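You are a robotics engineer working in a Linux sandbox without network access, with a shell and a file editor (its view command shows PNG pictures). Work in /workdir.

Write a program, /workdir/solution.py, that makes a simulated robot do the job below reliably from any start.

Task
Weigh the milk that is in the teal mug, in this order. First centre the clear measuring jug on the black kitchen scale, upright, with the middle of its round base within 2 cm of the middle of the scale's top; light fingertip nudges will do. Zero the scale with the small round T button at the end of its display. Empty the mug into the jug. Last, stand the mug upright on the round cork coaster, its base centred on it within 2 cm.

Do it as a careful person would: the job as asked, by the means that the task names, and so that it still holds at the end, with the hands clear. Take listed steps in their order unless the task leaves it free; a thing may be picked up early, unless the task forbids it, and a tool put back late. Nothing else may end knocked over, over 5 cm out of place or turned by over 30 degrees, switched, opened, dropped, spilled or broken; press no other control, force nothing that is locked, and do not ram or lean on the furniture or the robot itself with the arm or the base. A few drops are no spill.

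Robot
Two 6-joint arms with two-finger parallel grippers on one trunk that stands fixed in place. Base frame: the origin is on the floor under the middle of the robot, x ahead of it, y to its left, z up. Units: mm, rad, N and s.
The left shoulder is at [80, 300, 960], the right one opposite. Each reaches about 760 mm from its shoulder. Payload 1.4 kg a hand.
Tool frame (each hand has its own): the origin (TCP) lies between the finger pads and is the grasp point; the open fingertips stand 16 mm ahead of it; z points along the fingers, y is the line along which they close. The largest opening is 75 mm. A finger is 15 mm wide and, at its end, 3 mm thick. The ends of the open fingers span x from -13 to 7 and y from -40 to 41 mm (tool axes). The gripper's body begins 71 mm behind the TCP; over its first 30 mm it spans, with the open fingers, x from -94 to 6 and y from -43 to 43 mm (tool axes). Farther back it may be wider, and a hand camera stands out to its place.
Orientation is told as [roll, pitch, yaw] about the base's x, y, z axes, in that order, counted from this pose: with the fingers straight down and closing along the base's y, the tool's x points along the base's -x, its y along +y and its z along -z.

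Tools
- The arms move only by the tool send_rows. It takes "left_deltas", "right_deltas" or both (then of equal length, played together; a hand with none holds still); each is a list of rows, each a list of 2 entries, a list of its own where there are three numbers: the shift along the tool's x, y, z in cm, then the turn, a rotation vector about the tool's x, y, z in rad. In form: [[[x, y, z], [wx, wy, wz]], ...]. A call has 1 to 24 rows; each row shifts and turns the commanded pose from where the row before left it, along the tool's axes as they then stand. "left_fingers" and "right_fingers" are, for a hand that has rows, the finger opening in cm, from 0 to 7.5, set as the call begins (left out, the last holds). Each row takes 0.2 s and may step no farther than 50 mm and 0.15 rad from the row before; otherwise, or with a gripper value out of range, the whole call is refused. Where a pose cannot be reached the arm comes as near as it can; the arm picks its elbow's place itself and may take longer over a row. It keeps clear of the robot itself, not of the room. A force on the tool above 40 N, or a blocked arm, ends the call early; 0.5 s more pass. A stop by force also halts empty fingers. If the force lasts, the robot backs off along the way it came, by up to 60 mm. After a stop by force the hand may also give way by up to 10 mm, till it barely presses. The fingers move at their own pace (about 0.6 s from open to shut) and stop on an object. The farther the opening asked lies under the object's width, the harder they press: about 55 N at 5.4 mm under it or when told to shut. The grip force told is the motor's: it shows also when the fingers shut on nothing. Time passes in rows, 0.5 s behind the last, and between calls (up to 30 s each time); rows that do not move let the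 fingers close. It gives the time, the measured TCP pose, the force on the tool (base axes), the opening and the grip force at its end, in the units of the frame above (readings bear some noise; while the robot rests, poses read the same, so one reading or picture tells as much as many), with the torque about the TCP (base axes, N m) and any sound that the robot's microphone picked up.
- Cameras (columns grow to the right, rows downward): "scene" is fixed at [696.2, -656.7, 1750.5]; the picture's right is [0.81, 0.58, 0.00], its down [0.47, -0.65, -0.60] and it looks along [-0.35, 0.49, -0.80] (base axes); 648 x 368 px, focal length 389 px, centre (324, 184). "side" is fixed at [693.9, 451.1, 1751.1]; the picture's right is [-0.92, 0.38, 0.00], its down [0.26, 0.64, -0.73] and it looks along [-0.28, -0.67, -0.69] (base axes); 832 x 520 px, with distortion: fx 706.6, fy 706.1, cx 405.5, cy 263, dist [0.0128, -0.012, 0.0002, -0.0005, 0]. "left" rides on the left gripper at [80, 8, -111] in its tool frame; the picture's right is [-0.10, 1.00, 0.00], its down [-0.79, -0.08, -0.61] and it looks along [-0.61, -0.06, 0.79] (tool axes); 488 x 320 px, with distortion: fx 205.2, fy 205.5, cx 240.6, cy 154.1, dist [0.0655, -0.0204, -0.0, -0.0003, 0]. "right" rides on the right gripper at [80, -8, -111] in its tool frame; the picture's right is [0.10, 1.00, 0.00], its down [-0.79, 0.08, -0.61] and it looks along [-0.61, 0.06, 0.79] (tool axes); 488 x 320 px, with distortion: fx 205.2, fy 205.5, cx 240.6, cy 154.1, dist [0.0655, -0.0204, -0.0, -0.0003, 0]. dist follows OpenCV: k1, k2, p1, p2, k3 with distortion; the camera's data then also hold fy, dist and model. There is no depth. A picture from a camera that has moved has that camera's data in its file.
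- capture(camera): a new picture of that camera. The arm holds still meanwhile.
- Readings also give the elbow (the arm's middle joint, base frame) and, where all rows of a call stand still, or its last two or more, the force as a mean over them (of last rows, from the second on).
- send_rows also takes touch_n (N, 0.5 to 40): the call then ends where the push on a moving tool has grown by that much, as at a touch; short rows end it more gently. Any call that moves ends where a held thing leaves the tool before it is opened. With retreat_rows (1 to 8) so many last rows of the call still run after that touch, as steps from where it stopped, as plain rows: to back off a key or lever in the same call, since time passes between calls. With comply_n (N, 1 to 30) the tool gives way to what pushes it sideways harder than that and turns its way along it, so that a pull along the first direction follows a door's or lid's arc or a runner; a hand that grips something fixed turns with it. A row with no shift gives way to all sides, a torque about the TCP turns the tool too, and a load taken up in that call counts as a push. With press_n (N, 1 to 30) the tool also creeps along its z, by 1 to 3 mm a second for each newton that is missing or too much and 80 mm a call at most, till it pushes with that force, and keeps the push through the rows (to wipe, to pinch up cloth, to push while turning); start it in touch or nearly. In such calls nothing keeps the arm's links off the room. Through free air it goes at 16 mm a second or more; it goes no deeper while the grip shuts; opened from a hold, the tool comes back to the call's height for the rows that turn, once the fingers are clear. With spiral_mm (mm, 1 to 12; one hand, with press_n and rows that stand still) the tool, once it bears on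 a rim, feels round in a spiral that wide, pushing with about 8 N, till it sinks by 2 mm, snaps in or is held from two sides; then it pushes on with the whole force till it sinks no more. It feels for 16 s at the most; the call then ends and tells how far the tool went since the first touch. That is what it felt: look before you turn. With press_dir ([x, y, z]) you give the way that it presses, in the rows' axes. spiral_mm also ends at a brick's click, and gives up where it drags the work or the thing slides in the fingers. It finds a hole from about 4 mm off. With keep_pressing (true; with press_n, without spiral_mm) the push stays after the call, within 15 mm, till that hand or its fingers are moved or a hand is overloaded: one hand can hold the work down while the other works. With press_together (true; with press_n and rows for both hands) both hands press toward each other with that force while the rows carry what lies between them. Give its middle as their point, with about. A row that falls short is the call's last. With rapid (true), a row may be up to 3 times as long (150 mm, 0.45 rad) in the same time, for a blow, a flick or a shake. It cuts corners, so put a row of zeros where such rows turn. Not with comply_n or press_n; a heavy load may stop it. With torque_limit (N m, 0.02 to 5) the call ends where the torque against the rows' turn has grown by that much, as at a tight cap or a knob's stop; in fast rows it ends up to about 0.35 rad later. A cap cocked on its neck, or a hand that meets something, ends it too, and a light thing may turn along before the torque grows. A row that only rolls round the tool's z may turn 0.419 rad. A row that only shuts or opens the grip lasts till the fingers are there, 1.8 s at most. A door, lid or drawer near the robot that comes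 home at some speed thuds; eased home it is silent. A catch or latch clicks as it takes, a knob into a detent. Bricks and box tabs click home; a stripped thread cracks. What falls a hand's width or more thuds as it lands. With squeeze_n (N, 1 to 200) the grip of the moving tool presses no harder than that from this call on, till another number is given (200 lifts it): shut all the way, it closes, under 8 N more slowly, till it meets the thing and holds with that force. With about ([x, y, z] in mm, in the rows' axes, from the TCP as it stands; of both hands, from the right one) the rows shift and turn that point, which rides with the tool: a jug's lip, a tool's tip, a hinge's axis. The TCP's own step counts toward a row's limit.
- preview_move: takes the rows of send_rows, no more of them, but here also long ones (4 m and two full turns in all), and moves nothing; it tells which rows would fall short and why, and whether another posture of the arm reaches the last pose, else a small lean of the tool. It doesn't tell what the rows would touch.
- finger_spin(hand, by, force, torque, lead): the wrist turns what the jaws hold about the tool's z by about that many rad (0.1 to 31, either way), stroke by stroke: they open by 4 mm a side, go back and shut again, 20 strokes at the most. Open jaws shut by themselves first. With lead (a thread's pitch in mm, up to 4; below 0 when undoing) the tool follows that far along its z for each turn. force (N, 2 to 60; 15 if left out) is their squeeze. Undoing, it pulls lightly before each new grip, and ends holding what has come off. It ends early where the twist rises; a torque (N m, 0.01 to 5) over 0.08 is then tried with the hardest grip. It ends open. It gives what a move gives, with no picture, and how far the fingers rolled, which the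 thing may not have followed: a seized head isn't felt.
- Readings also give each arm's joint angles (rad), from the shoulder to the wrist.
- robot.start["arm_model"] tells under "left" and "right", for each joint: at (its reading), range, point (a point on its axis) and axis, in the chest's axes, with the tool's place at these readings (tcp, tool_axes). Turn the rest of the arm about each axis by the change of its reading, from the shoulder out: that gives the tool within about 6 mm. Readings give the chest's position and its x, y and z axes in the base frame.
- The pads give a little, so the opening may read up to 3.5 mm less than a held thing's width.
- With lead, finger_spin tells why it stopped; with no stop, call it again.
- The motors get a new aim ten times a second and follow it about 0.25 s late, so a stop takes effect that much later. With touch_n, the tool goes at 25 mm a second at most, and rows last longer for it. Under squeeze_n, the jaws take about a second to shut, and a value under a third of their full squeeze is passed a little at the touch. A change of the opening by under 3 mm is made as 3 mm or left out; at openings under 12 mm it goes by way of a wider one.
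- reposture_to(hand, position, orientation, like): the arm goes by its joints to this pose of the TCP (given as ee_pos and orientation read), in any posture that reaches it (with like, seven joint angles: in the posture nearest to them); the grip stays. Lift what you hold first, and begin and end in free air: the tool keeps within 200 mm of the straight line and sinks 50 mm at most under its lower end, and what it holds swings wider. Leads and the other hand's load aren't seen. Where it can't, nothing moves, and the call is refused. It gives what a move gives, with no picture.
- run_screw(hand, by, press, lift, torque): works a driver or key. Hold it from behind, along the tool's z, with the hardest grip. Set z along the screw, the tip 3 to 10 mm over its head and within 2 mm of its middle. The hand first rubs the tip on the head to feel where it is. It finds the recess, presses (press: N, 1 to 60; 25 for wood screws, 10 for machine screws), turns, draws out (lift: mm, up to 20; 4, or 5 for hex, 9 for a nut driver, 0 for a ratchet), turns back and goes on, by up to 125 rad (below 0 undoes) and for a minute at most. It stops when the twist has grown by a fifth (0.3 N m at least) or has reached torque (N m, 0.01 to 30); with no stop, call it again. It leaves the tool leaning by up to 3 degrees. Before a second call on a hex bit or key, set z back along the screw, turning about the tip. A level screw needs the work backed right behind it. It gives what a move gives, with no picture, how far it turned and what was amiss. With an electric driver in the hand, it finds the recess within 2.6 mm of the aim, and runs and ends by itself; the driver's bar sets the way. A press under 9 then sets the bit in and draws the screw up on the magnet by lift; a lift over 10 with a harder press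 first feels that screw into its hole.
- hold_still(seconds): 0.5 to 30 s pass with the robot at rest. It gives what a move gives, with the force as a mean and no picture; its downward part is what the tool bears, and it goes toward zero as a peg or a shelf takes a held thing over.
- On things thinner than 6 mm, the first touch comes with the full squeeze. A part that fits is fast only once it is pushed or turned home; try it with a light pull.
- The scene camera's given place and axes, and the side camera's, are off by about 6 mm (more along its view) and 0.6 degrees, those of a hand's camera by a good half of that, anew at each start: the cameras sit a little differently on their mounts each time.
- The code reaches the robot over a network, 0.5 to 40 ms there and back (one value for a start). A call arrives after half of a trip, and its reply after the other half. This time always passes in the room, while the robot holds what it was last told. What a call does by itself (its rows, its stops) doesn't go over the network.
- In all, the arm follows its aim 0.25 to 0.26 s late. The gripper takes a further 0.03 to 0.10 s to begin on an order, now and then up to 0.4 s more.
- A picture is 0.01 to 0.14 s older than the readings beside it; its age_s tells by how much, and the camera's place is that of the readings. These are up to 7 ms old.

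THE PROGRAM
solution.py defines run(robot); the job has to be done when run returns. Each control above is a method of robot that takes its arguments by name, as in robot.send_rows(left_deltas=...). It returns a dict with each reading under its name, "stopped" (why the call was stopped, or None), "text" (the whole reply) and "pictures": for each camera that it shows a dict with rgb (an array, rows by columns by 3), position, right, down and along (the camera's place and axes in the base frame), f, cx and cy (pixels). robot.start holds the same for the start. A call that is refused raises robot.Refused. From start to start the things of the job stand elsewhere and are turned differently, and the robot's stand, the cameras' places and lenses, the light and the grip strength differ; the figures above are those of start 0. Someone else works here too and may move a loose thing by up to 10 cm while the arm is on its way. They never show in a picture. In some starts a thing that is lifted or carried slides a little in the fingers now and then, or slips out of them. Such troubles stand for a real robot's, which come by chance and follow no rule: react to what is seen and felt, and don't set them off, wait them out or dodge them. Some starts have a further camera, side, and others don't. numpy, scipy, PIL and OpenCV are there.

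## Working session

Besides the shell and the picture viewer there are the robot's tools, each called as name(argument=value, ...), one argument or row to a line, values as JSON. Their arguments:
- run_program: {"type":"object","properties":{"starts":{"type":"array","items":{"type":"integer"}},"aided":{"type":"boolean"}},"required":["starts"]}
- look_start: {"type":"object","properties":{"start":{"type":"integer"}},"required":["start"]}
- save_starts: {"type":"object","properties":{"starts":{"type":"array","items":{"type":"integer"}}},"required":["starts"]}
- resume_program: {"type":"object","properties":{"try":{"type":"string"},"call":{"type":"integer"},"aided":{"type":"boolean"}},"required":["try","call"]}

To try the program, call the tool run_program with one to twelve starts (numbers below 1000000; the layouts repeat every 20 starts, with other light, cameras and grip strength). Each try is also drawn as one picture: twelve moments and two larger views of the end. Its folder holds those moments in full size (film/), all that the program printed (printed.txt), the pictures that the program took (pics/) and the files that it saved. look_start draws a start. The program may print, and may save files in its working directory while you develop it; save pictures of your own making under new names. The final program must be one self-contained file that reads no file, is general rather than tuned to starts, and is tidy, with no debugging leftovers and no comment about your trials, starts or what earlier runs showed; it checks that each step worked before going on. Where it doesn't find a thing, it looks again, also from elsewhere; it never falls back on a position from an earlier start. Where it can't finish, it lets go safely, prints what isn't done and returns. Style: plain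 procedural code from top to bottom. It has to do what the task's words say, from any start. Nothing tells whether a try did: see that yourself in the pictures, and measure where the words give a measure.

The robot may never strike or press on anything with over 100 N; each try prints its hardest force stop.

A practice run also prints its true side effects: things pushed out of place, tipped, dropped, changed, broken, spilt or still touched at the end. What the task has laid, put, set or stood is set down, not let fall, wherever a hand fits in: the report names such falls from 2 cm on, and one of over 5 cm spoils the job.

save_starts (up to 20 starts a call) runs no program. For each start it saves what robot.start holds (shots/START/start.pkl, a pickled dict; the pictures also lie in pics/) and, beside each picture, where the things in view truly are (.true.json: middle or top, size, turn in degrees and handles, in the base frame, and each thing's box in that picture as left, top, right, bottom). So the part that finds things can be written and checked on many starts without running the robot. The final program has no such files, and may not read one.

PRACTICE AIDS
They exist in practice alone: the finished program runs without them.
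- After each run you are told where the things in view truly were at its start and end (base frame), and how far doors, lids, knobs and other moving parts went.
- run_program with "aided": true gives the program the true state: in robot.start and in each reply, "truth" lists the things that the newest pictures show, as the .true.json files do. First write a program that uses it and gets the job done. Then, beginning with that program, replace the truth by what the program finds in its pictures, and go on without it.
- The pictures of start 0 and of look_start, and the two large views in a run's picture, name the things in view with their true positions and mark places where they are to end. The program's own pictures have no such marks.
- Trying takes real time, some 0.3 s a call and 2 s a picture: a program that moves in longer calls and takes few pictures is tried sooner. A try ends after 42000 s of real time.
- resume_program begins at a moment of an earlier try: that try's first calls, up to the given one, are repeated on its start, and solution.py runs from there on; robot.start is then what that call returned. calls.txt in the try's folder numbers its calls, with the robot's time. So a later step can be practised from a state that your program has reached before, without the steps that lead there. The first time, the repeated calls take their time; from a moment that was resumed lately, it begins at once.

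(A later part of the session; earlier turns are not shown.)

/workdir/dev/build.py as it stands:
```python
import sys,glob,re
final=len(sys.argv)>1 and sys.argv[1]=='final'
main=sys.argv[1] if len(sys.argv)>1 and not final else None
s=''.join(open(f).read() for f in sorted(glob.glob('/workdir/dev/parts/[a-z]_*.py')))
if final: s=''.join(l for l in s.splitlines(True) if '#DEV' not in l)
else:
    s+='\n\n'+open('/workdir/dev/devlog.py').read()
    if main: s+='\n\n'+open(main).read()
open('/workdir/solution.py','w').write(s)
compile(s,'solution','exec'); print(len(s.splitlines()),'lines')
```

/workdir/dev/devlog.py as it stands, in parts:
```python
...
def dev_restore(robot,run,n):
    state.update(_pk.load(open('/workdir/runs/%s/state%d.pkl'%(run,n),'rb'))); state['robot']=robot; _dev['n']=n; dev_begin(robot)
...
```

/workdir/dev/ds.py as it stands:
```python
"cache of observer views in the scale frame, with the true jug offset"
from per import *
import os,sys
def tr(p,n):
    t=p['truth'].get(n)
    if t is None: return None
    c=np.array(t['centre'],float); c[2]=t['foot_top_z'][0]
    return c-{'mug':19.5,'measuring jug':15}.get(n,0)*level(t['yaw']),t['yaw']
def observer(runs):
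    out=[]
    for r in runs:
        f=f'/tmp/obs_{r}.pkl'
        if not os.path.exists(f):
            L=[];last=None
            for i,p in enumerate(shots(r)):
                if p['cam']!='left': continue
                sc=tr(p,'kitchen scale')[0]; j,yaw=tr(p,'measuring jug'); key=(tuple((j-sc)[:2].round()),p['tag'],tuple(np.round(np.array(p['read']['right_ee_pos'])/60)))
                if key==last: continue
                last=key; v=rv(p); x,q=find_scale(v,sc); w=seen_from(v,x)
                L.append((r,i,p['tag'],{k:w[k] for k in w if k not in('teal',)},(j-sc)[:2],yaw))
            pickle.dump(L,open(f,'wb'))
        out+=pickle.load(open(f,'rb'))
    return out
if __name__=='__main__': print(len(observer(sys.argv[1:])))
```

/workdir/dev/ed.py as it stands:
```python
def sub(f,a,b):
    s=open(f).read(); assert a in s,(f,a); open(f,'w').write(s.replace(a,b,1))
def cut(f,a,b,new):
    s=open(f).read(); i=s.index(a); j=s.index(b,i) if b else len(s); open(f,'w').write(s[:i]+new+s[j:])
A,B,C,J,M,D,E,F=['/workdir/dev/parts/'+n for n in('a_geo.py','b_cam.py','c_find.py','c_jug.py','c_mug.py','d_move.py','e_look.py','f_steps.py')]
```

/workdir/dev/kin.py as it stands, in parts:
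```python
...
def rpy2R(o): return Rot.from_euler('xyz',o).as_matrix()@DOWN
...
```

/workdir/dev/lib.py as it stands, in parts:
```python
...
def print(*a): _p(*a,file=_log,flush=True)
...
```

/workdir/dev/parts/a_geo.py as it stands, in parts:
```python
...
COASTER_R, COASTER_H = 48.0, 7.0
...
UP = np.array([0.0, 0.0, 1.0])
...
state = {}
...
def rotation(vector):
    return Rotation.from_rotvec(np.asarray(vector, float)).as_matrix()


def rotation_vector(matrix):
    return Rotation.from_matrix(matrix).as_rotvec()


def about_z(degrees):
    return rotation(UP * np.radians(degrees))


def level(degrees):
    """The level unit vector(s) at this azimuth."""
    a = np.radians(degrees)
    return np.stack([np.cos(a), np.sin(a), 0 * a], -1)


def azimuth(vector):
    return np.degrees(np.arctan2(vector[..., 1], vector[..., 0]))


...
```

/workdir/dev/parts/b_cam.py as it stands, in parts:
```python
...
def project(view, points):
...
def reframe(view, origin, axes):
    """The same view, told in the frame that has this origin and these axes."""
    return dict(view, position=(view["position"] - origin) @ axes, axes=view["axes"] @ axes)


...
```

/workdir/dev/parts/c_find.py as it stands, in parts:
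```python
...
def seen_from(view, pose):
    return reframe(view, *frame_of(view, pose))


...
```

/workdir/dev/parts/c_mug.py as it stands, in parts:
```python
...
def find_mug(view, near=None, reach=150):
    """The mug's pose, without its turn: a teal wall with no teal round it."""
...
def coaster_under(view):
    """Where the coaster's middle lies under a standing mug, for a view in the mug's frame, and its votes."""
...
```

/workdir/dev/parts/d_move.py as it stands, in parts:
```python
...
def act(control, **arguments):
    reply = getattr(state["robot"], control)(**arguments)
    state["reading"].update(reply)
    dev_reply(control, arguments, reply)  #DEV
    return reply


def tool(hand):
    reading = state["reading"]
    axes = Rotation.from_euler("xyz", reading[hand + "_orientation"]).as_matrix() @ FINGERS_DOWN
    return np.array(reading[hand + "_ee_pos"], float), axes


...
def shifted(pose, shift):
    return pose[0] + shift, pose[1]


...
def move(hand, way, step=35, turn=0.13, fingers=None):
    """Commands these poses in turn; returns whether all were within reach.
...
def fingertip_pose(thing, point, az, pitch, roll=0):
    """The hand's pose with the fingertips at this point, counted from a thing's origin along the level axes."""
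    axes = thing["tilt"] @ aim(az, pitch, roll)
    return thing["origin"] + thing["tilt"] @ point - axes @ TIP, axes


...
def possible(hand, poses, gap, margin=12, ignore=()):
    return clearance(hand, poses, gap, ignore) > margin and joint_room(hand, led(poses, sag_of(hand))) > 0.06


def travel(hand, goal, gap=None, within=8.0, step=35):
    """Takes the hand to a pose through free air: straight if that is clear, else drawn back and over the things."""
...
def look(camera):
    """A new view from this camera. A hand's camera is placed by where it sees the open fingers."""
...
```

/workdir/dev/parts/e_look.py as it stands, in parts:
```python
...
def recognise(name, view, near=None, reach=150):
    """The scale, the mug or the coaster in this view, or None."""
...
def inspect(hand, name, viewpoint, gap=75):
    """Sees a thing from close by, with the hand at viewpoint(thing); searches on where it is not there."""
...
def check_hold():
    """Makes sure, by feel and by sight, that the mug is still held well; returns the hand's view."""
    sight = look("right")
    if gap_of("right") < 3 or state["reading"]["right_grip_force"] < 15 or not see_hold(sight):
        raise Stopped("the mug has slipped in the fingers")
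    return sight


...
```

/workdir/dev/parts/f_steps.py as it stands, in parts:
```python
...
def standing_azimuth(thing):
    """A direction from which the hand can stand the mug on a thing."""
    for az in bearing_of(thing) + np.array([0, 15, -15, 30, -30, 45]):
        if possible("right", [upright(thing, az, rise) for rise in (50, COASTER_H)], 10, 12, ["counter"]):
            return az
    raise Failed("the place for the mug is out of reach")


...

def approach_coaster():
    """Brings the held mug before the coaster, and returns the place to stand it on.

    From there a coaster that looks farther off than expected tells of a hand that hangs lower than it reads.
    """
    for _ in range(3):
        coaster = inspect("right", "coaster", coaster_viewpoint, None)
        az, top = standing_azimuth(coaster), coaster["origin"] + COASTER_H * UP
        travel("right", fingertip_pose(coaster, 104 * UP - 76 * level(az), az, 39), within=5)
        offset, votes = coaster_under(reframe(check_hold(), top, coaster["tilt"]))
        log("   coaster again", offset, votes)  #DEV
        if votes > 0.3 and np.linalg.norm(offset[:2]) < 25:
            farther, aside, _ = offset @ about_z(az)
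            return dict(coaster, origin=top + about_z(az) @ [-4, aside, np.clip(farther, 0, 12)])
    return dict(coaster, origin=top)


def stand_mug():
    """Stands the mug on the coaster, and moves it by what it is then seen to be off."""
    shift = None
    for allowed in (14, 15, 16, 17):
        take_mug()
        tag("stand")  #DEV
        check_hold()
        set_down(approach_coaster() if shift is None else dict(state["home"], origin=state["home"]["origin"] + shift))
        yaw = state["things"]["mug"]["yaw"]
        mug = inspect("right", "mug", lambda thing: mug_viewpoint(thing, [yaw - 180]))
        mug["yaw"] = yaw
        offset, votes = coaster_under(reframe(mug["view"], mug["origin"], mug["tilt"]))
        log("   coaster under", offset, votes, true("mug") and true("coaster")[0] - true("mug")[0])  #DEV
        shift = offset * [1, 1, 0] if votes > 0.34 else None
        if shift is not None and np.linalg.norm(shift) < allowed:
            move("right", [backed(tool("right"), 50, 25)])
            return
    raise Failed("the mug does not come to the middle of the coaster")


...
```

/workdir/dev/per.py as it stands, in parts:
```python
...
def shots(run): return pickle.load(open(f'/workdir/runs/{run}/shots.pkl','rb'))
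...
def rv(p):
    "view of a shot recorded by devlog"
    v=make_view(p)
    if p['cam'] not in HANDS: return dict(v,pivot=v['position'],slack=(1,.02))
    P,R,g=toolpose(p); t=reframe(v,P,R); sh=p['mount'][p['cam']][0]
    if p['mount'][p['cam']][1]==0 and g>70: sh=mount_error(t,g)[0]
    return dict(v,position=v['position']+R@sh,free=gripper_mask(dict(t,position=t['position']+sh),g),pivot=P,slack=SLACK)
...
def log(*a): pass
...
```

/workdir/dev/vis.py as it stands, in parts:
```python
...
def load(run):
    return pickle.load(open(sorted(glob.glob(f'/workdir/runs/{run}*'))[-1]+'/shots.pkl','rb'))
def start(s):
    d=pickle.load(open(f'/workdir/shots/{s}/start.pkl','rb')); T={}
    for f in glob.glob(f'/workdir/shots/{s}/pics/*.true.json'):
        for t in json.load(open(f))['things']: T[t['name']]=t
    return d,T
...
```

```bash
cd /workdir/dev; cat > t63.py <<'E'
from per import *
import re
np.set_printoptions(precision=3,suppress=True,linewidth=190)
S=pickle.load(open('/workdir/runs/018_start62/state75.pkl','rb')); state.update(S)
def ik(place,axes):
    model=state['arm']['right']; angles=np.array([0,0.5,1.4,0.3,1.57,0])
    for _ in range(60):
        turn, shift, points, directions = np.eye(3), np.zeros(3), [], []
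        for point, axis, own in zip(model["point"], model["axis"], rotation(model["axis"] * (angles - model["at"])[:, None])):
            points.append(turn @ point + shift); directions.append(turn @ axis); turn, shift = turn @ own, points[-1] - turn @ own @ point
        tcp = turn @ model["tcp"] + shift
        error = np.r_[place - tcp, 200 * rotation_vector(axes @ (turn @ model["axes"]).T)]
        slope = np.vstack([np.cross(directions, tcp - points).T, 200 * np.transpose(directions)])
        change = np.linalg.solve(slope.T @ slope + 25 * np.eye(6), slope.T @ error)
        angles = angles + change * min(1, 0.4 / np.abs(change).max())
    return angles
print(state['arm']['right']['range'])
p=np.array([492.2,-147.9,1132.8]); R=rpy2R([-0.967,-0.808,1.543])
cp=p-[-8.7,-5.1,-90.5]; cR=rotation(-np.radians([-5.3,17.1,-.4]))@R
print('after',ik(p,R)); print('cmd3',ik(cp,cR))
rows=[[[-0.213, 0.344, 0.119], [0.021, -0.011, -0.038]],[[-0.201, 0.35, 0.124], [0.021, -0.011, -0.038]],[[-0.189, 0.354, 0.13], [0.021, -0.011, -0.038]]]
meas=[[0.36,-0.086,1.695,0.264,1.487,-0.66],[0.337,-0.077,1.669,0.3,1.452,-0.634],[0.311,-0.07,1.625,0.346,1.424,-0.6]]
for r,m in zip(rows,meas):
    cR=cR@rotation(r[1]).T; cp=cp-cR@np.array(r[0])*10; print('cmd',ik(cp,cR),'err',m-ik(cp,cR))
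E
OMP_NUM_THREADS=1 python t63.py
```

```text
[[-2.583 -1.536  0.035 -1.536  0.035 -2.059]
 [ 3.019  2.059  3.054  1.536  3.107  2.059]]
after [ 0.382 -0.077  1.746  0.306  1.522 -0.687]
cmd3 [ 0.39  -0.133  1.715  0.083  1.529 -0.713]
cmd [ 0.367 -0.125  1.68   0.132  1.498 -0.679] err [-0.007  0.039  0.015  0.132 -0.011  0.019]
cmd [ 0.344 -0.116  1.644  0.18   1.465 -0.645] err [-0.007  0.039  0.025  0.12  -0.013  0.011]
cmd [ 0.321 -0.104  1.607  0.227  1.432 -0.613] err [-0.01   0.034  0.018  0.119 -0.008  0.013]
```

```bash
cd /workdir/dev; cat > m5.py <<'E'
def run(robot):
    dev_restore(robot,'018_start62',75); state['reading']=dict(robot.start); state['carrying']=False
    p,R=tool('right')
    cmd=(p-np.array([-6.1,-2.1,-51.4]),rotation(np.radians([2.7,-9.6,0]))@R)
    state['command']['right']=cmd
    move('right',[shifted(cmd,np.array([0,-15.,25]))],step=10)
    rows=[[[-0.177, 0.359, 0.135], [0.021, -0.011, -0.038]], [[-0.189, 0.354, 0.13], [0.021, -0.011, -0.038]], [[-0.201, 0.35, 0.124], [0.021, -0.011, -0.038]], [[-0.213, 0.344, 0.119], [0.021, -0.011, -0.038]], [[-0.225, 0.338, 0.114], [0.021, -0.011, -0.038]], [[-0.237, 0.332, 0.11], [0.021, -0.011, -0.038]]]
    cp,cR=state['command']['right']
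    for i,r in enumerate(rows):
        cp=cp+cR@np.array(r[0])*10; cR=cR@rotation(r[1])
        a=act('send_rows',right_deltas=[r]); p,R=tool('right')
        print(i,a['stopped'],p-cp,np.degrees(rotation_vector(R@cR.T)),a['right_joint angles'],a['right_wrist_torque'])
        if a['stopped']: break
E
python build.py m5.py
```

```text
1450 lines
```

resume_program(
  try="018_start62",
  call=110,
)

```text
start 62: the program ran to its end; ended at 116 s after 7 calls; force stops 0; side effects: lake mug is still touched; picture: runs/020_start62/film.png
truly, at the start (base frame, mm): measuring jug middle [538.0, -80.0, 1010.0], turned 90.0 degrees; kitchen scale middle [500.0, -50.0, 929.0], turned -90.0 degrees; kitchen scale tare button middle [414.0, -105.0, 939.0], slid to -0.0 (shut 0.0, open 2.0); mug middle [573.0, -248.0, 968.0], turned 90.0 degrees; coaster middle [478.0, -478.0, 923.0], turned -180.0 degrees; jerky pouch middle [465.0, -705.0, 1020.0], turned -180.0 degrees; mints pouch middle [450.0, -750.0, 1017.0], turned -180.0 degrees; wooden catch-all bowl middle [465.0, -750.0, 970.0], turned 90.0 degrees; baking cabinet drawer middle [582.0, 385.0, 774.0], slid to 0.0 (shut 0.0, open 385.0); trail mix pouch middle [485.0, -795.0, 1035.0], turned -180.0 degrees; linen cabinet top drawer middle [582.0, -460.0, 774.0], slid to 0.0 (shut 0.0, open 385.0); sponge middle [660.0, 60.0, 934.0]
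truly, at the end (base frame, mm): measuring jug middle [495.0, -37.0, 1010.0], turned 104.0 degrees; kitchen scale middle [500.0, -50.0, 929.0], turned -90.0 degrees; kitchen scale tare button middle [414.0, -105.0, 939.0], slid to -0.0 (shut 0.0, open 2.0); mug middle [540.0, -136.0, 1151.0], turned -143.0 degrees; coaster middle [478.0, -478.0, 923.0], turned -180.0 degrees; bowl middle [750.0, -180.0, 951.0], turned 90.0 degrees; sponge middle [660.0, 60.0, 934.0]; spoon middle [771.0, -40.0, 923.0], turned 98.0 degrees; salt jar cap middle [880.0, -250.0, 1008.0], turned 130.0 degrees; pepper jar cap middle [875.0, -320.0, 1008.0], turned 150.0 degrees; salt jar middle [880.0, -250.0, 966.0], turned 130.0 degrees
truly, parts that move: kitchen scale tare button slides from 0 (shut) to 2 (open) mm: -0 at the start, -0 to -0 on the way, -0 at the end; baking cabinet drawer slides from 0 (shut) to 385 (open) mm: 0 at the start, 0 to 0 on the way, 0 at the end; linen cabinet top drawer slides from 0 (shut) to 385 (open) mm: 0 at the start, 0 to 0 on the way, 0 at the end
0 None [ -1.2  -3.1 -47.8] [-1.9  9.4 -0.3] [0.264, -0.054, 0.0, 1.501, 0.447, 1.377, -0.607] [-0.12, 0.21, 0.0]
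1 None [ -0.3  -0.9 -55.1] [-2.4 10.5 -0.1] [0.291, -0.059, 0.0, 1.541, 0.412, 1.408, -0.639] [-0.13, 0.34, 0.04]
2 None [  0.9  -0.4 -55.3] [-2.7 10.2 -0.1] [0.314, -0.073, 0.0, 1.587, 0.354, 1.443, -0.672] [-0.09, 0.2, 0.01]
3 None [  2.   -0.5 -56.6] [-2.6 10.4 -0.1] [0.335, -0.084, 0.0, 1.625, 0.305, 1.473, -0.7] [-0.06, 0.33, -0.04]
4 None [  0.8   0.4 -56.4] [-2.7 10.1  0.1] [0.36, -0.101, 0.0, 1.67, 0.253, 1.504, -0.733] [-0.05, 0.16, 0.08]
5 None [  1.2   0.7 -57.7] [-2.9 10.1  0.1] [0.382, -0.11, 0.0, 1.71, 0.199, 1.532, -0.768] [-0.05, 0.35, 0.05]
```

```bash
cd /workdir/dev; cat > t64.py <<'E'
from per import *
import re
num=lambda s:[float(x) for x in re.findall(r'-?\d+\.?\d*',s)]
for r in sorted(glob.glob('/workdir/runs/01[78]_*')):
    L=open(r+'/log.txt').read().split('## stand')[1:]
    for part in L:
        g=lambda k:[l for l in part.splitlines() if l.strip().startswith(k)]
        if not(g('coaster again') and g('coaster under')): continue
        o=num(g('over')[0]); az=o[3]-180; Rz=about_z(az)
        a=num(g('coaster again')[-1]); u=num(g('coaster under')[0]); c=num(g('see coaster')[-1])
        print(r[-11:],'again',(np.array(a[:3])@Rz)[:2],'seen-true',np.array(c[-3:])@Rz,'over z',o[2],'tilt',o[4],'mug-coaster',-(np.array(u[4:7])@Rz)[:2],'measured',-(np.array(u[:3])@Rz)[:2],u[3])
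E
python t64.py; grep -B3 "coaster under" ../runs/018_start66/log.txt | grep shot | tr '\n' ' '; cat > t65.py <<'E'
from per import *
import re
ims=[]
for run in ('018_start66','018_start68','017_start58'):
    L=open(f'/workdir/runs/{run}/log.txt').read().split('coaster under')[:-1]
    S=shots(run)
    for part in L[:3:2]:
        i=int(re.findall(r'shot (\d+) right',part)[-1]); ims.append(cv2.resize(S[i]['rgb'][0:170,150:330],None,fx=2,fy=2,interpolation=cv2.INTER_CUBIC))
cv2.imwrite('/tmp/a.png',np.hstack(ims)[...,::-1])
E
python t65.py
```

```text
017_start42 again [-0.3 -6.7] seen-true [12.9 -3.7 16.7] over z 936.0 tilt 4.0 mug-coaster [15.4 -0.7] measured [16.8 -0.8] 0.56
017_start50 again [-3.  -0.1] seen-true [-1.5 -2.6 -0.2] over z 945.0 tilt 1.0 mug-coaster [-5.4 -2.2] measured [-4.4 -1.7] 0.42
017_start54 again [10.6 -4.9] seen-true [ 4.8  1.4 10.2] over z 932.0 tilt 3.0 mug-coaster [ 4.2 -1.4] measured [ 4.7 -0.3] 0.53
017_start56 again [ 7.1 -9. ] seen-true [8.7 5.3 4.1] over z 926.0 tilt 5.0 mug-coaster [14.2 -3.4] measured [13.1 -2.7] 0.61
017_start56 again [16.5 -9.5] seen-true [ 5.1 10.4  6.4] over z 925.0 tilt 5.0 mug-coaster [6.8 0.8] measured [6.2 0.1] 0.6
017_start57 again [-3.6 -3.1] seen-true [ 3.9 -0.3  6.9] over z 945.0 tilt 3.0 mug-coaster [-2.2 -2.3] measured [-2.2 -2.5] 0.53
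017_start58 again [4.7 0.2] seen-true [0.3 0.7 0. ] over z 941.0 tilt 1.0 mug-coaster [-7.4  0.7] measured [0.9 1.9] 0.4
018_start60 again [ 1.9 -0.9] seen-true [ 6.8 -0.7  5.1] over z 940.0 tilt 4.0 mug-coaster [ 0.6 -3.3] measured [ 2.4 -2.3] 0.46
018_start62 again [ 2.  -8.9] seen-true [12.7 -0.4 17.7] over z 935.0 tilt 6.0 mug-coaster [20.   1.6] measured [19.8  3.1] 0.58
018_start63 again [-4.2  0.7] seen-true [-3.4 -6.4  4. ] over z 936.0 tilt 13.0 mug-coaster [-10.7  -1.1] measured [-3.3 -0.5] 0.35
018_start66 again [8.8 2.6] seen-true [-8.2  0.  -6.2] over z 951.0 tilt 1.0 mug-coaster [-15.9   1.7] measured [-9.1  0.4] 0.28
018_start66 again [ 9.1 -0.6] seen-true [-8.3  1.6 -6.5] over z 949.0 tilt 3.0 mug-coaster [-17.7   1.5] measured [-10.8   1.9] 0.25
018_start66 again [ 9.1 -0.6] seen-true [-8.7  2.5 -6. ] over z 944.0 tilt 5.0 mug-coaster [-19.8   1.5] measured [-13.2 -46.6] 0.23
018_start66 again [10.6 -0.6] seen-true [-5.9  0.6 -8.5] over z 948.0 tilt 3.0 mug-coaster [-12.8   2.2] measured [-6.2  2.5] 0.33
018_start66 again [ 9.1 -0.6] seen-true [-7.4  2.  -6.9] over z 944.0 tilt 6.0 mug-coaster [-17.6   0.2] measured [-15.1  -0.1] 0.25
018_start68 again [ 5.1 -1.9] seen-true [-4.8  3.2 -0.4] over z 945.0 tilt 2.0 mug-coaster [-14.5   0.4] measured [-5.1  1.9] 0.39
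018_start73 again [-1.4 -0.4] seen-true [ 5.7 -4.9  8.3] over z 941.0 tilt 1.0 mug-coaster [11.  -3.3] measured [ 9.9 -2. ] 0.67
018_start75 again [4.7 0.5] seen-true [-3.8 -0.3 -0.1] over z 941.0 tilt 3.0 mug-coaster [-7.4 -1.8] measured [-7.4 -1.8] 0.42
018_start79 again [-1.4  4.3] seen-true [-1.3 -3.2 -1.7] over z 946.0 tilt 1.0 mug-coaster [-3.9  1.1] measured [-0.5  1.4] 0.43
   shot 57 right    shot 80 right    shot 95 right    shot 111 right    shot 126 right 
```

View /tmp/a.png

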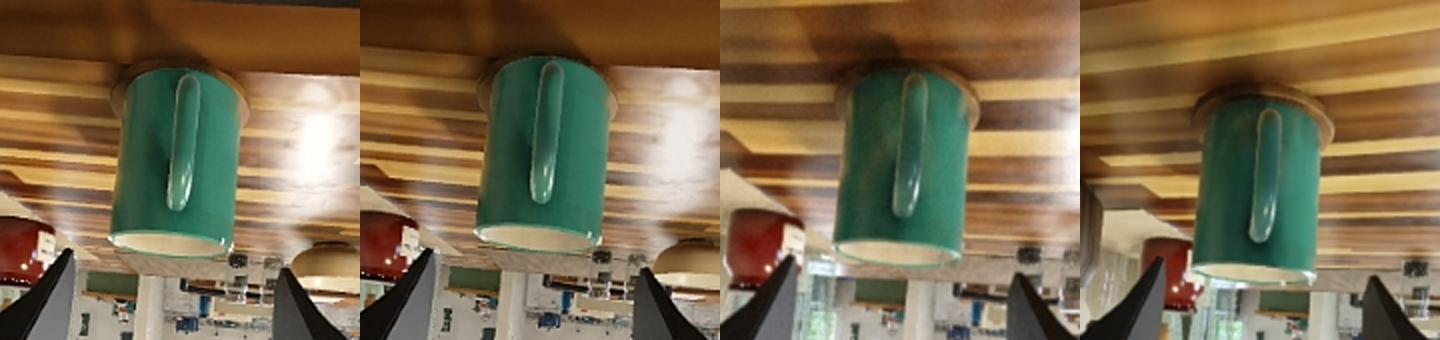

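```bash
cd /workdir/dev; cat > t66.py <<'E'
from per import *
import re
num=lambda s:[float(x) for x in re.findall(r'-?\d+\.?\d*',s)]
X=[];Y=[]
for r in sorted(glob.glob('/workdir/runs/01[78]_*')):
    for part in open(r+'/log.txt').read().split('## stand')[1:3]:
        g=lambda k:[l for l in part.splitlines() if l.strip().startswith(k)]
        if not(g('coaster again') and g('coaster under')): continue
        o=num(g('over')[0]); Rz=about_z(o[3]-180)
        a=num(g('coaster again')[-1]); u=num(g('coaster under')[0]); c=num(g('see coaster')[-1]); T=np.array(o[5:8])
        lev=(np.r_[c[:2],920]-T)@Rz; org=np.array(c[-3:])@Rz; ag=np.array(a[:3])@Rz; y=-(np.array(u[4:7])@Rz)
        h=[num(l.split('tcp')[1]) for l in g('hold')][-1]
        f=[org[0]-lev[0],ag[0],c[3],org[2]-c[3],h[0]-58,1]; X.append(f);Y.append(y[0]); print(r[-11:],np.array(f),'level-true %.1f'%lev[0],'final',y[0].round(1))
X=np.array(X);Y=np.array(Y)
for cols in ([5],[0,5],[2,5],[0,1,5],[0,2,5],[1,2,5],[0,1,2,5],[0,1,2,4,5]):
    w=np.linalg.lstsq(X[:,cols],Y,rcond=None)[0]; e=Y-X[:,cols]@w; print(cols,np.round(w,2).tolist(),'rms %.1f max %.1f'%(e.std(),abs(e).max()))
E
python t66.py; for r in 018_start66 018_start68 018_start63 018_start62 017_start58; do echo $r $(grep -B12 -m1 "coaster under" ../runs/$r/log.txt | grep " r \[" | tail -1 | cut -c1-50) $(grep -m1 "## stand" ../runs/$r/log.txt); done
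```

```text
017_start42 [11.9 -0.3  5.3 11.4  0.3  1. ] level-true 1.0 final 15.4
017_start50 [-1.5 -3.  -1.6  1.4 -0.6  1. ] level-true -0.0 final -5.4
017_start54 [10.7 10.6  6.7  3.5  3.   1. ] level-true -5.9 final 4.2
017_start56 [ 6.7  7.1  0.7  3.4 -3.   1. ] level-true 2.0 final 14.2
017_start56 [ 4.3 16.5  5.7  0.7 -3.   1. ] level-true 0.8 final 6.8
017_start57 [ 2.7 -3.6  1.1  5.8  1.5  1. ] level-true 1.2 final -2.2
017_start58 [ 2.5  4.7 -2.2  2.2  2.4  1. ] level-true -2.3 final -7.4
018_start60 [ 5.3  1.9 -0.4  5.5  2.   1. ] level-true 1.5 final 0.6
018_start62 [13.3  2.   9.4  8.3 -1.8  1. ] level-true -0.6 final 20.0
018_start63 [-0.8 -4.2 -0.9  4.9  0.   1. ] level-true -2.6 final -10.7
018_start66 [-2.4  8.8 -3.8 -2.4 -0.1  1. ] level-true -5.8 final -15.9
018_start66 [-3.2  9.1 -4.1 -2.4 -0.1  1. ] level-true -5.1 final -17.7
018_start68 [-2.1  5.1  1.  -1.4 -0.1  1. ] level-true -2.8 final -14.5
018_start73 [ 6.8 -1.4  1.2  7.1 -0.1  1. ] level-true -1.1 final 11.0
018_start75 [ 0.1  4.7 -1.   0.9 -5.4  1. ] level-true -3.9 final -7.4
018_start79 [ 0.2 -1.4 -5.7  4.  -4.6  1. ] level-true -1.5 final -3.9
[5] [-0.82] rms 11.4 max 20.9
[0, 5] [2.03, -7.75] rms 4.5 max 9.8
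[2, 5] [2.09, -2.31] rms 7.6 max 15.0
[0, 1, 5] [2.04, -0.14, -7.28] rms 4.4 max 8.9
[0, 2, 5] [2.11, -0.12, -7.94] rms 4.5 max 9.7
[1, 2, 5] [-0.42, 2.21, -0.92] rms 7.2 max 16.5
[0, 1, 2, 5] [2.04, -0.14, -0.01, -7.3] rms 4.4 max 8.9
[0, 1, 2, 4, 5] [2.11, -0.19, 0.04, -1.33, -8.16] rms 3.2 max 5.7
018_start66 144 164.0 r [ 370.8 -339.7 1058.3] e [-3.2 0.7 ## stand call 131
018_start68 130 143.7 r [ 352.3 -370.9 1059.9] e [-1.4 0.6 ## stand call 116
018_start63 134 146.4 r [ 324.8 -465.6 1059.5] e [ 0.9 1.1 ## stand call 118
018_start62 639 665.4 r [ 365.7 -441.7 1077.8] e [-1.7 1.1 ## stand call 624
017_start58 148 191.8 r [ 356.6 -408. 1050.5] e [-0.9 0.3 ## stand call 133
```

```bash
cd /workdir/dev; cat > /tmp/e.py <<'E'
from ed import *
cut(F,'def approach_coaster','def stand_mug','''def approach_coaster():
    """Brings the held mug before the coaster, and returns the place to stand it on.

    A wrist that droops shows as a lean of the coaster, and carries the mug too far. A coaster that
    looks farther off from close by tells of a hand that hangs lower than it reads.
    """
    for _ in range(3):
        coaster = inspect("right", "coaster", coaster_viewpoint, None)
        az, top = standing_azimuth(coaster), coaster["origin"] + COASTER_H * UP
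        travel("right", fingertip_pose(coaster, 104 * UP - 76 * level(az), az, 39), within=5)
        offset, votes = coaster_under(reframe(check_hold(), top, coaster["tilt"]))
        log("   coaster again", offset, votes)  #DEV
        sure = votes > 0.3 and np.linalg.norm(offset[:2]) < 25
        if sure:
            break
    (farther, aside, _), lean = sure * offset @ about_z(az), coaster["tilt"] @ UP @ level(az)
    return dict(coaster, origin=top + about_z(az) @ [5 + 250 * lean, aside, np.clip(farther, 0, 12)])


''')
E
PYTHONPATH=. python /tmp/e.py; cat > m6.py <<'E'
def run(robot):
    import glob,re
    z=robot.start['right_ee_pos'][1]
    name,n=min([(-339.7,'018_start66',131),(-370.9,'018_start68',116),(-465.6,'018_start63',118)],key=lambda t:abs(t[0]-z))[1:]
    dev_restore(robot,name,n); state['reading']=dict(robot.start); state.update(held=None,carrying=False); state['command']['right']=tool('right')
    az=azimuth(tool('right')[1][:,2])
    mug=recognise('mug',look('right'),tool('right')[0]+115*level(az)); state['things']['mug']=mug; mug['yaw']=az+180
    up=dict(mug,tilt=np.eye(3))
    for c in state['fixed']: look(c)
    for d,pitch,back,h in ((0,60,70,125),(0,70,45,130),(0,80,25,135),(30,70,45,130),(-30,70,45,130)):
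        pose=fingertip_pose(up,h*UP-back*level(az+d),az+d,pitch)
        ok=possible('right',[pose],75,10); log(d,pitch,ok)
        if ok: travel('right',pose,75); look('right')
E
python build.py m6.py
```

```text
1452 lines
```

resume_program(
  try="018_start66",
  call=144,
  aided=true,
)

```text
start 66: the program ran to its end; ended at 167 s after 7 calls; force stops 0; side effects: none; picture: runs/021_start66/film.png
truly, at the start (base frame, mm): measuring jug middle [688.0, -30.0, 1010.0], turned 90.0 degrees; kitchen scale middle [650.0, 0.0, 929.0], turned -90.0 degrees; kitchen scale tare button middle [564.0, -55.0, 939.0], slid to -0.0 (shut 0.0, open 2.0); mug middle [630.0, -314.0, 968.0], turned 90.0 degrees; coaster middle [509.0, -360.0, 923.0], turned 5.0 degrees; baking cabinet drawer middle [732.0, 435.0, 774.0], slid to 0.0 (shut 0.0, open 385.0)
truly, at the end (base frame, mm): measuring jug middle [654.0, 16.0, 1010.0], turned 74.0 degrees; kitchen scale middle [650.0, 0.0, 929.0], turned -90.0 degrees; kitchen scale tare button middle [564.0, -55.0, 939.0], slid to -0.0 (shut 0.0, open 2.0); mug middle [474.0, -354.0, 975.0], turned 173.0 degrees; coaster middle [509.0, -360.0, 923.0], turned 5.0 degrees; jerky pouch middle [615.0, -655.0, 1020.0], turned -180.0 degrees; sponge middle [810.0, 110.0, 934.0]; mints pouch middle [600.0, -700.0, 1017.0], turned -180.0 degrees; wooden catch-all bowl middle [615.0, -700.0, 970.0], turned 90.0 degrees; linen cabinet top drawer middle [732.0, -410.0, 774.0], slid to 0.0 (shut 0.0, open 385.0); trail mix pouch middle [635.0, -745.0, 1035.0], turned -180.0 degrees
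truly, parts that move: kitchen scale tare button slides from 0 (shut) to 2 (open) mm: -0 at the start, -0 to 1.5 on the way, -0 at the end; baking cabinet drawer slides from 0 (shut) to 385 (open) mm: 0 at the start, 0 to 0 on the way, 0 at the end; linen cabinet top drawer slides from 0 (shut) to 385 (open) mm: 0 at the start, 0 to 0 on the way, 0 at the end
```

resume_program(
  try="018_start68",
  call=130,
  aided=true,
)

```text
start 68: the program ran to its end; ended at 146 s after 7 calls; force stops 0; side effects: none; picture: runs/022_start68/film.png
truly, at the start (base frame, mm): measuring jug middle [538.0, -30.0, 1010.0], turned 90.0 degrees; kitchen scale middle [500.0, 0.0, 929.0], turned -90.0 degrees; kitchen scale tare button middle [414.0, -55.0, 939.0], slid to -0.0 (shut 0.0, open 2.0); mug middle [598.0, -197.0, 968.0], turned 90.0 degrees; coaster middle [483.0, -403.0, 923.0], turned 96.0 degrees; jerky pouch middle [465.0, -655.0, 1020.0], turned -180.0 degrees; mints pouch middle [450.0, -700.0, 1017.0], turned -180.0 degrees; wooden catch-all bowl middle [465.0, -700.0, 970.0], turned 90.0 degrees; trail mix pouch middle [485.0, -745.0, 1035.0], turned -180.0 degrees; baking cabinet drawer middle [582.0, 435.0, 774.0], slid to 0.0 (shut 0.0, open 385.0); sponge middle [660.0, 110.0, 934.0]; linen cabinet top drawer middle [582.0, -410.0, 774.0], slid to 0.0 (shut 0.0, open 385.0)
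truly, at the end (base frame, mm): measuring jug middle [497.0, 16.0, 1010.0], turned 101.0 degrees; kitchen scale middle [500.0, 0.0, 929.0], turned -90.0 degrees; kitchen scale tare button middle [414.0, -55.0, 939.0], slid to -0.0 (shut 0.0, open 2.0); mug middle [450.0, -395.0, 974.0], turned 167.0 degrees; coaster middle [483.0, -403.0, 923.0], turned 96.0 degrees; jerky pouch middle [465.0, -655.0, 1020.0], turned -180.0 degrees; mints pouch middle [450.0, -700.0, 1017.0], turned -180.0 degrees; wooden catch-all bowl middle [465.0, -700.0, 970.0], turned 90.0 degrees; sponge middle [660.0, 110.0, 934.0]; trail mix pouch middle [485.0, -745.0, 1035.0], turned -180.0 degrees; candle lid middle [760.0, -645.0, 1028.0], turned -170.0 degrees; jar candle middle [760.0, -645.0, 973.0], turned -170.0 degrees; bowl middle [750.0, -130.0, 951.0], turned 90.0 degrees; spoon middle [771.0, 10.0, 923.0], turned 98.0 degrees
truly, parts that move: kitchen scale tare button slides from 0 (shut) to 2 (open) mm: -0 at the start, -0 to 0.2 on the way, -0 at the end; baking cabinet drawer slides from 0 (shut) to 385 (open) mm: 0 at the start, 0 to 0 on the way, 0 at the end; linen cabinet top drawer slides from 0 (shut) to 385 (open) mm: 0 at the start, 0 to 0 on the way, 0 at the end
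```

resume_program(
  try="018_start63",
  call=134,
  aided=true,
)

```text
start 63: the program ran to its end; ended at 149 s after 7 calls; force stops 0; side effects: none; picture: runs/023_start63/film.png
truly, at the start (base frame, mm): measuring jug middle [588.0, -130.0, 1010.0], turned 90.0 degrees; kitchen scale middle [550.0, -100.0, 929.0], turned -90.0 degrees; kitchen scale tare button middle [464.0, -155.0, 939.0], slid to -0.0 (shut 0.0, open 2.0); mug middle [533.0, -301.0, 968.0], turned 90.0 degrees; coaster middle [434.0, -539.0, 923.0], turned -17.0 degrees; baking cabinet drawer middle [632.0, 335.0, 774.0], slid to 0.0 (shut 0.0, open 385.0); linen cabinet top drawer middle [632.0, -510.0, 774.0], slid to 0.0 (shut 0.0, open 385.0)
truly, at the end (base frame, mm): measuring jug middle [548.0, -83.0, 1010.0], turned 96.0 degrees; kitchen scale middle [550.0, -100.0, 929.0], turned -90.0 degrees; kitchen scale tare button middle [464.0, -155.0, 939.0], slid to -0.0 (shut 0.0, open 2.0); mug middle [409.0, -522.0, 974.0], turned 143.0 degrees; coaster middle [434.0, -539.0, 923.0], turned -17.0 degrees; jerky pouch middle [515.0, -755.0, 1020.0], turned -180.0 degrees; mints pouch middle [500.0, -800.0, 1017.0], turned -180.0 degrees; wooden catch-all bowl middle [515.0, -800.0, 970.0], turned 90.0 degrees; sponge middle [710.0, 10.0, 934.0]; trail mix pouch middle [535.0, -845.0, 1035.0], turned -180.0 degrees; linen cabinet top drawer middle [632.0, -510.0, 774.0], slid to 0.0 (shut 0.0, open 385.0)
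truly, parts that move: kitchen scale tare button slides from 0 (shut) to 2 (open) mm: -0 at the start, -0 to 1.3 on the way, -0 at the end; baking cabinet drawer slides from 0 (shut) to 385 (open) mm: 0 at the start, 0 to 0 on the way, 0 at the end; linen cabinet top drawer slides from 0 (shut) to 385 (open) mm: 0 at the start, 0 to 0 on the way, 0 at the end
```

```bash
cd /workdir/dev; cat > t67.py <<'E'
from ds import *
rows=[]
for run in ('021_start66','022_start68','023_start63'):
    S=shots(run); row=[]; log=print
    m=tr(S[-1],'mug')[0]; c=tr(S[-1],'coaster')[0]; print(run,'true',(c-m)[:2])
    for i,p in enumerate(S):
        if i==0 : p['truth']=S[-1]['truth']
        v=rv(p); pose,sup,teal=find_mug(v,m,40); w=seen_from(v,pose); o,votes=coaster_under(w)
        print('  ',p['cam'],'%.2f %.2f'%(sup,teal),'err',(o-(c-m))[:2],'%.2f'%votes,'depression %.0f'%np.degrees(np.arctan2(w['position'][2],np.hypot(*w['position'][:2]))))
        u=project(w,np.array([0,0,30.])); k=float(np.linalg.norm(w['position'])/w['focal'][0]); h=85/k
        M=np.array([[110/h,0,110-u[0]*110/h],[0,110/h,110-u[1]*110/h]]); row.append(cv2.warpAffine(p['rgb'],M,(220,220),flags=cv2.INTER_CUBIC))
    rows.append(np.hstack(row+[row[0]*0]*(7-len(row))))
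cv2.imwrite('/tmp/a.png',np.vstack(rows)[...,::-1])
E
OMP_NUM_THREADS=1 python t67.py; grep -h "True\|False" ../runs/02[123]_*/log.txt | tr '\n' ';'
```

```text
021_start66 true [15.6 -3.6]
   right 0.95 0.78 err [-6.6  2.1] 0.29 depression 31
   side 0.97 0.83 err [ 0.9 -0.9] 0.43 depression 50
   scene 0.95 0.75 err [0.9 0.6] 0.67 depression 57
   right 0.83 0.79 err [-38.1  12.6] 0.27 depression 43
   right 0.90 0.67 err [-27.6  14.1] 0.25 depression 54
022_start68 true [14.  -3.6]
   right 0.83 0.75 err [-9.5  0.6] 0.41 depression 32
   side 0.90 0.88 err [ 4.  -0.9] 0.47 depression 34
   scene 1.00 0.83 err [ 5.5 -2.4] 0.74 depression 45
   right 0.73 0.76 err [-5.   0.6] 0.28 depression 45
   right 0.77 0.58 err [-9.5 -0.9] 0.24 depression 54
023_start63 true [ 9.4 -5.3]
   right 0.80 0.74 err [-6.4  3.8] 0.33 depression 33
   side 0.95 0.89 err [ 29.6 -39.7] 0.28 depression 36
   scene 0.92 0.69 err [-0.4  2.3] 0.48 depression 52
   right 0.87 0.67 err [-0.4 -0.7] 0.34 depression 47
   right 0.83 0.53 err [-0.4  0.8] 0.31 depression 55
0 60 True;0 70 True;0 80 False;30 70 False;-30 70 False;0 60 True;0 70 True;0 80 False;30 70 False;-30 70 False;0 60 True;0 70 True;0 80 False;30 70 False;-30 70 False;
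```

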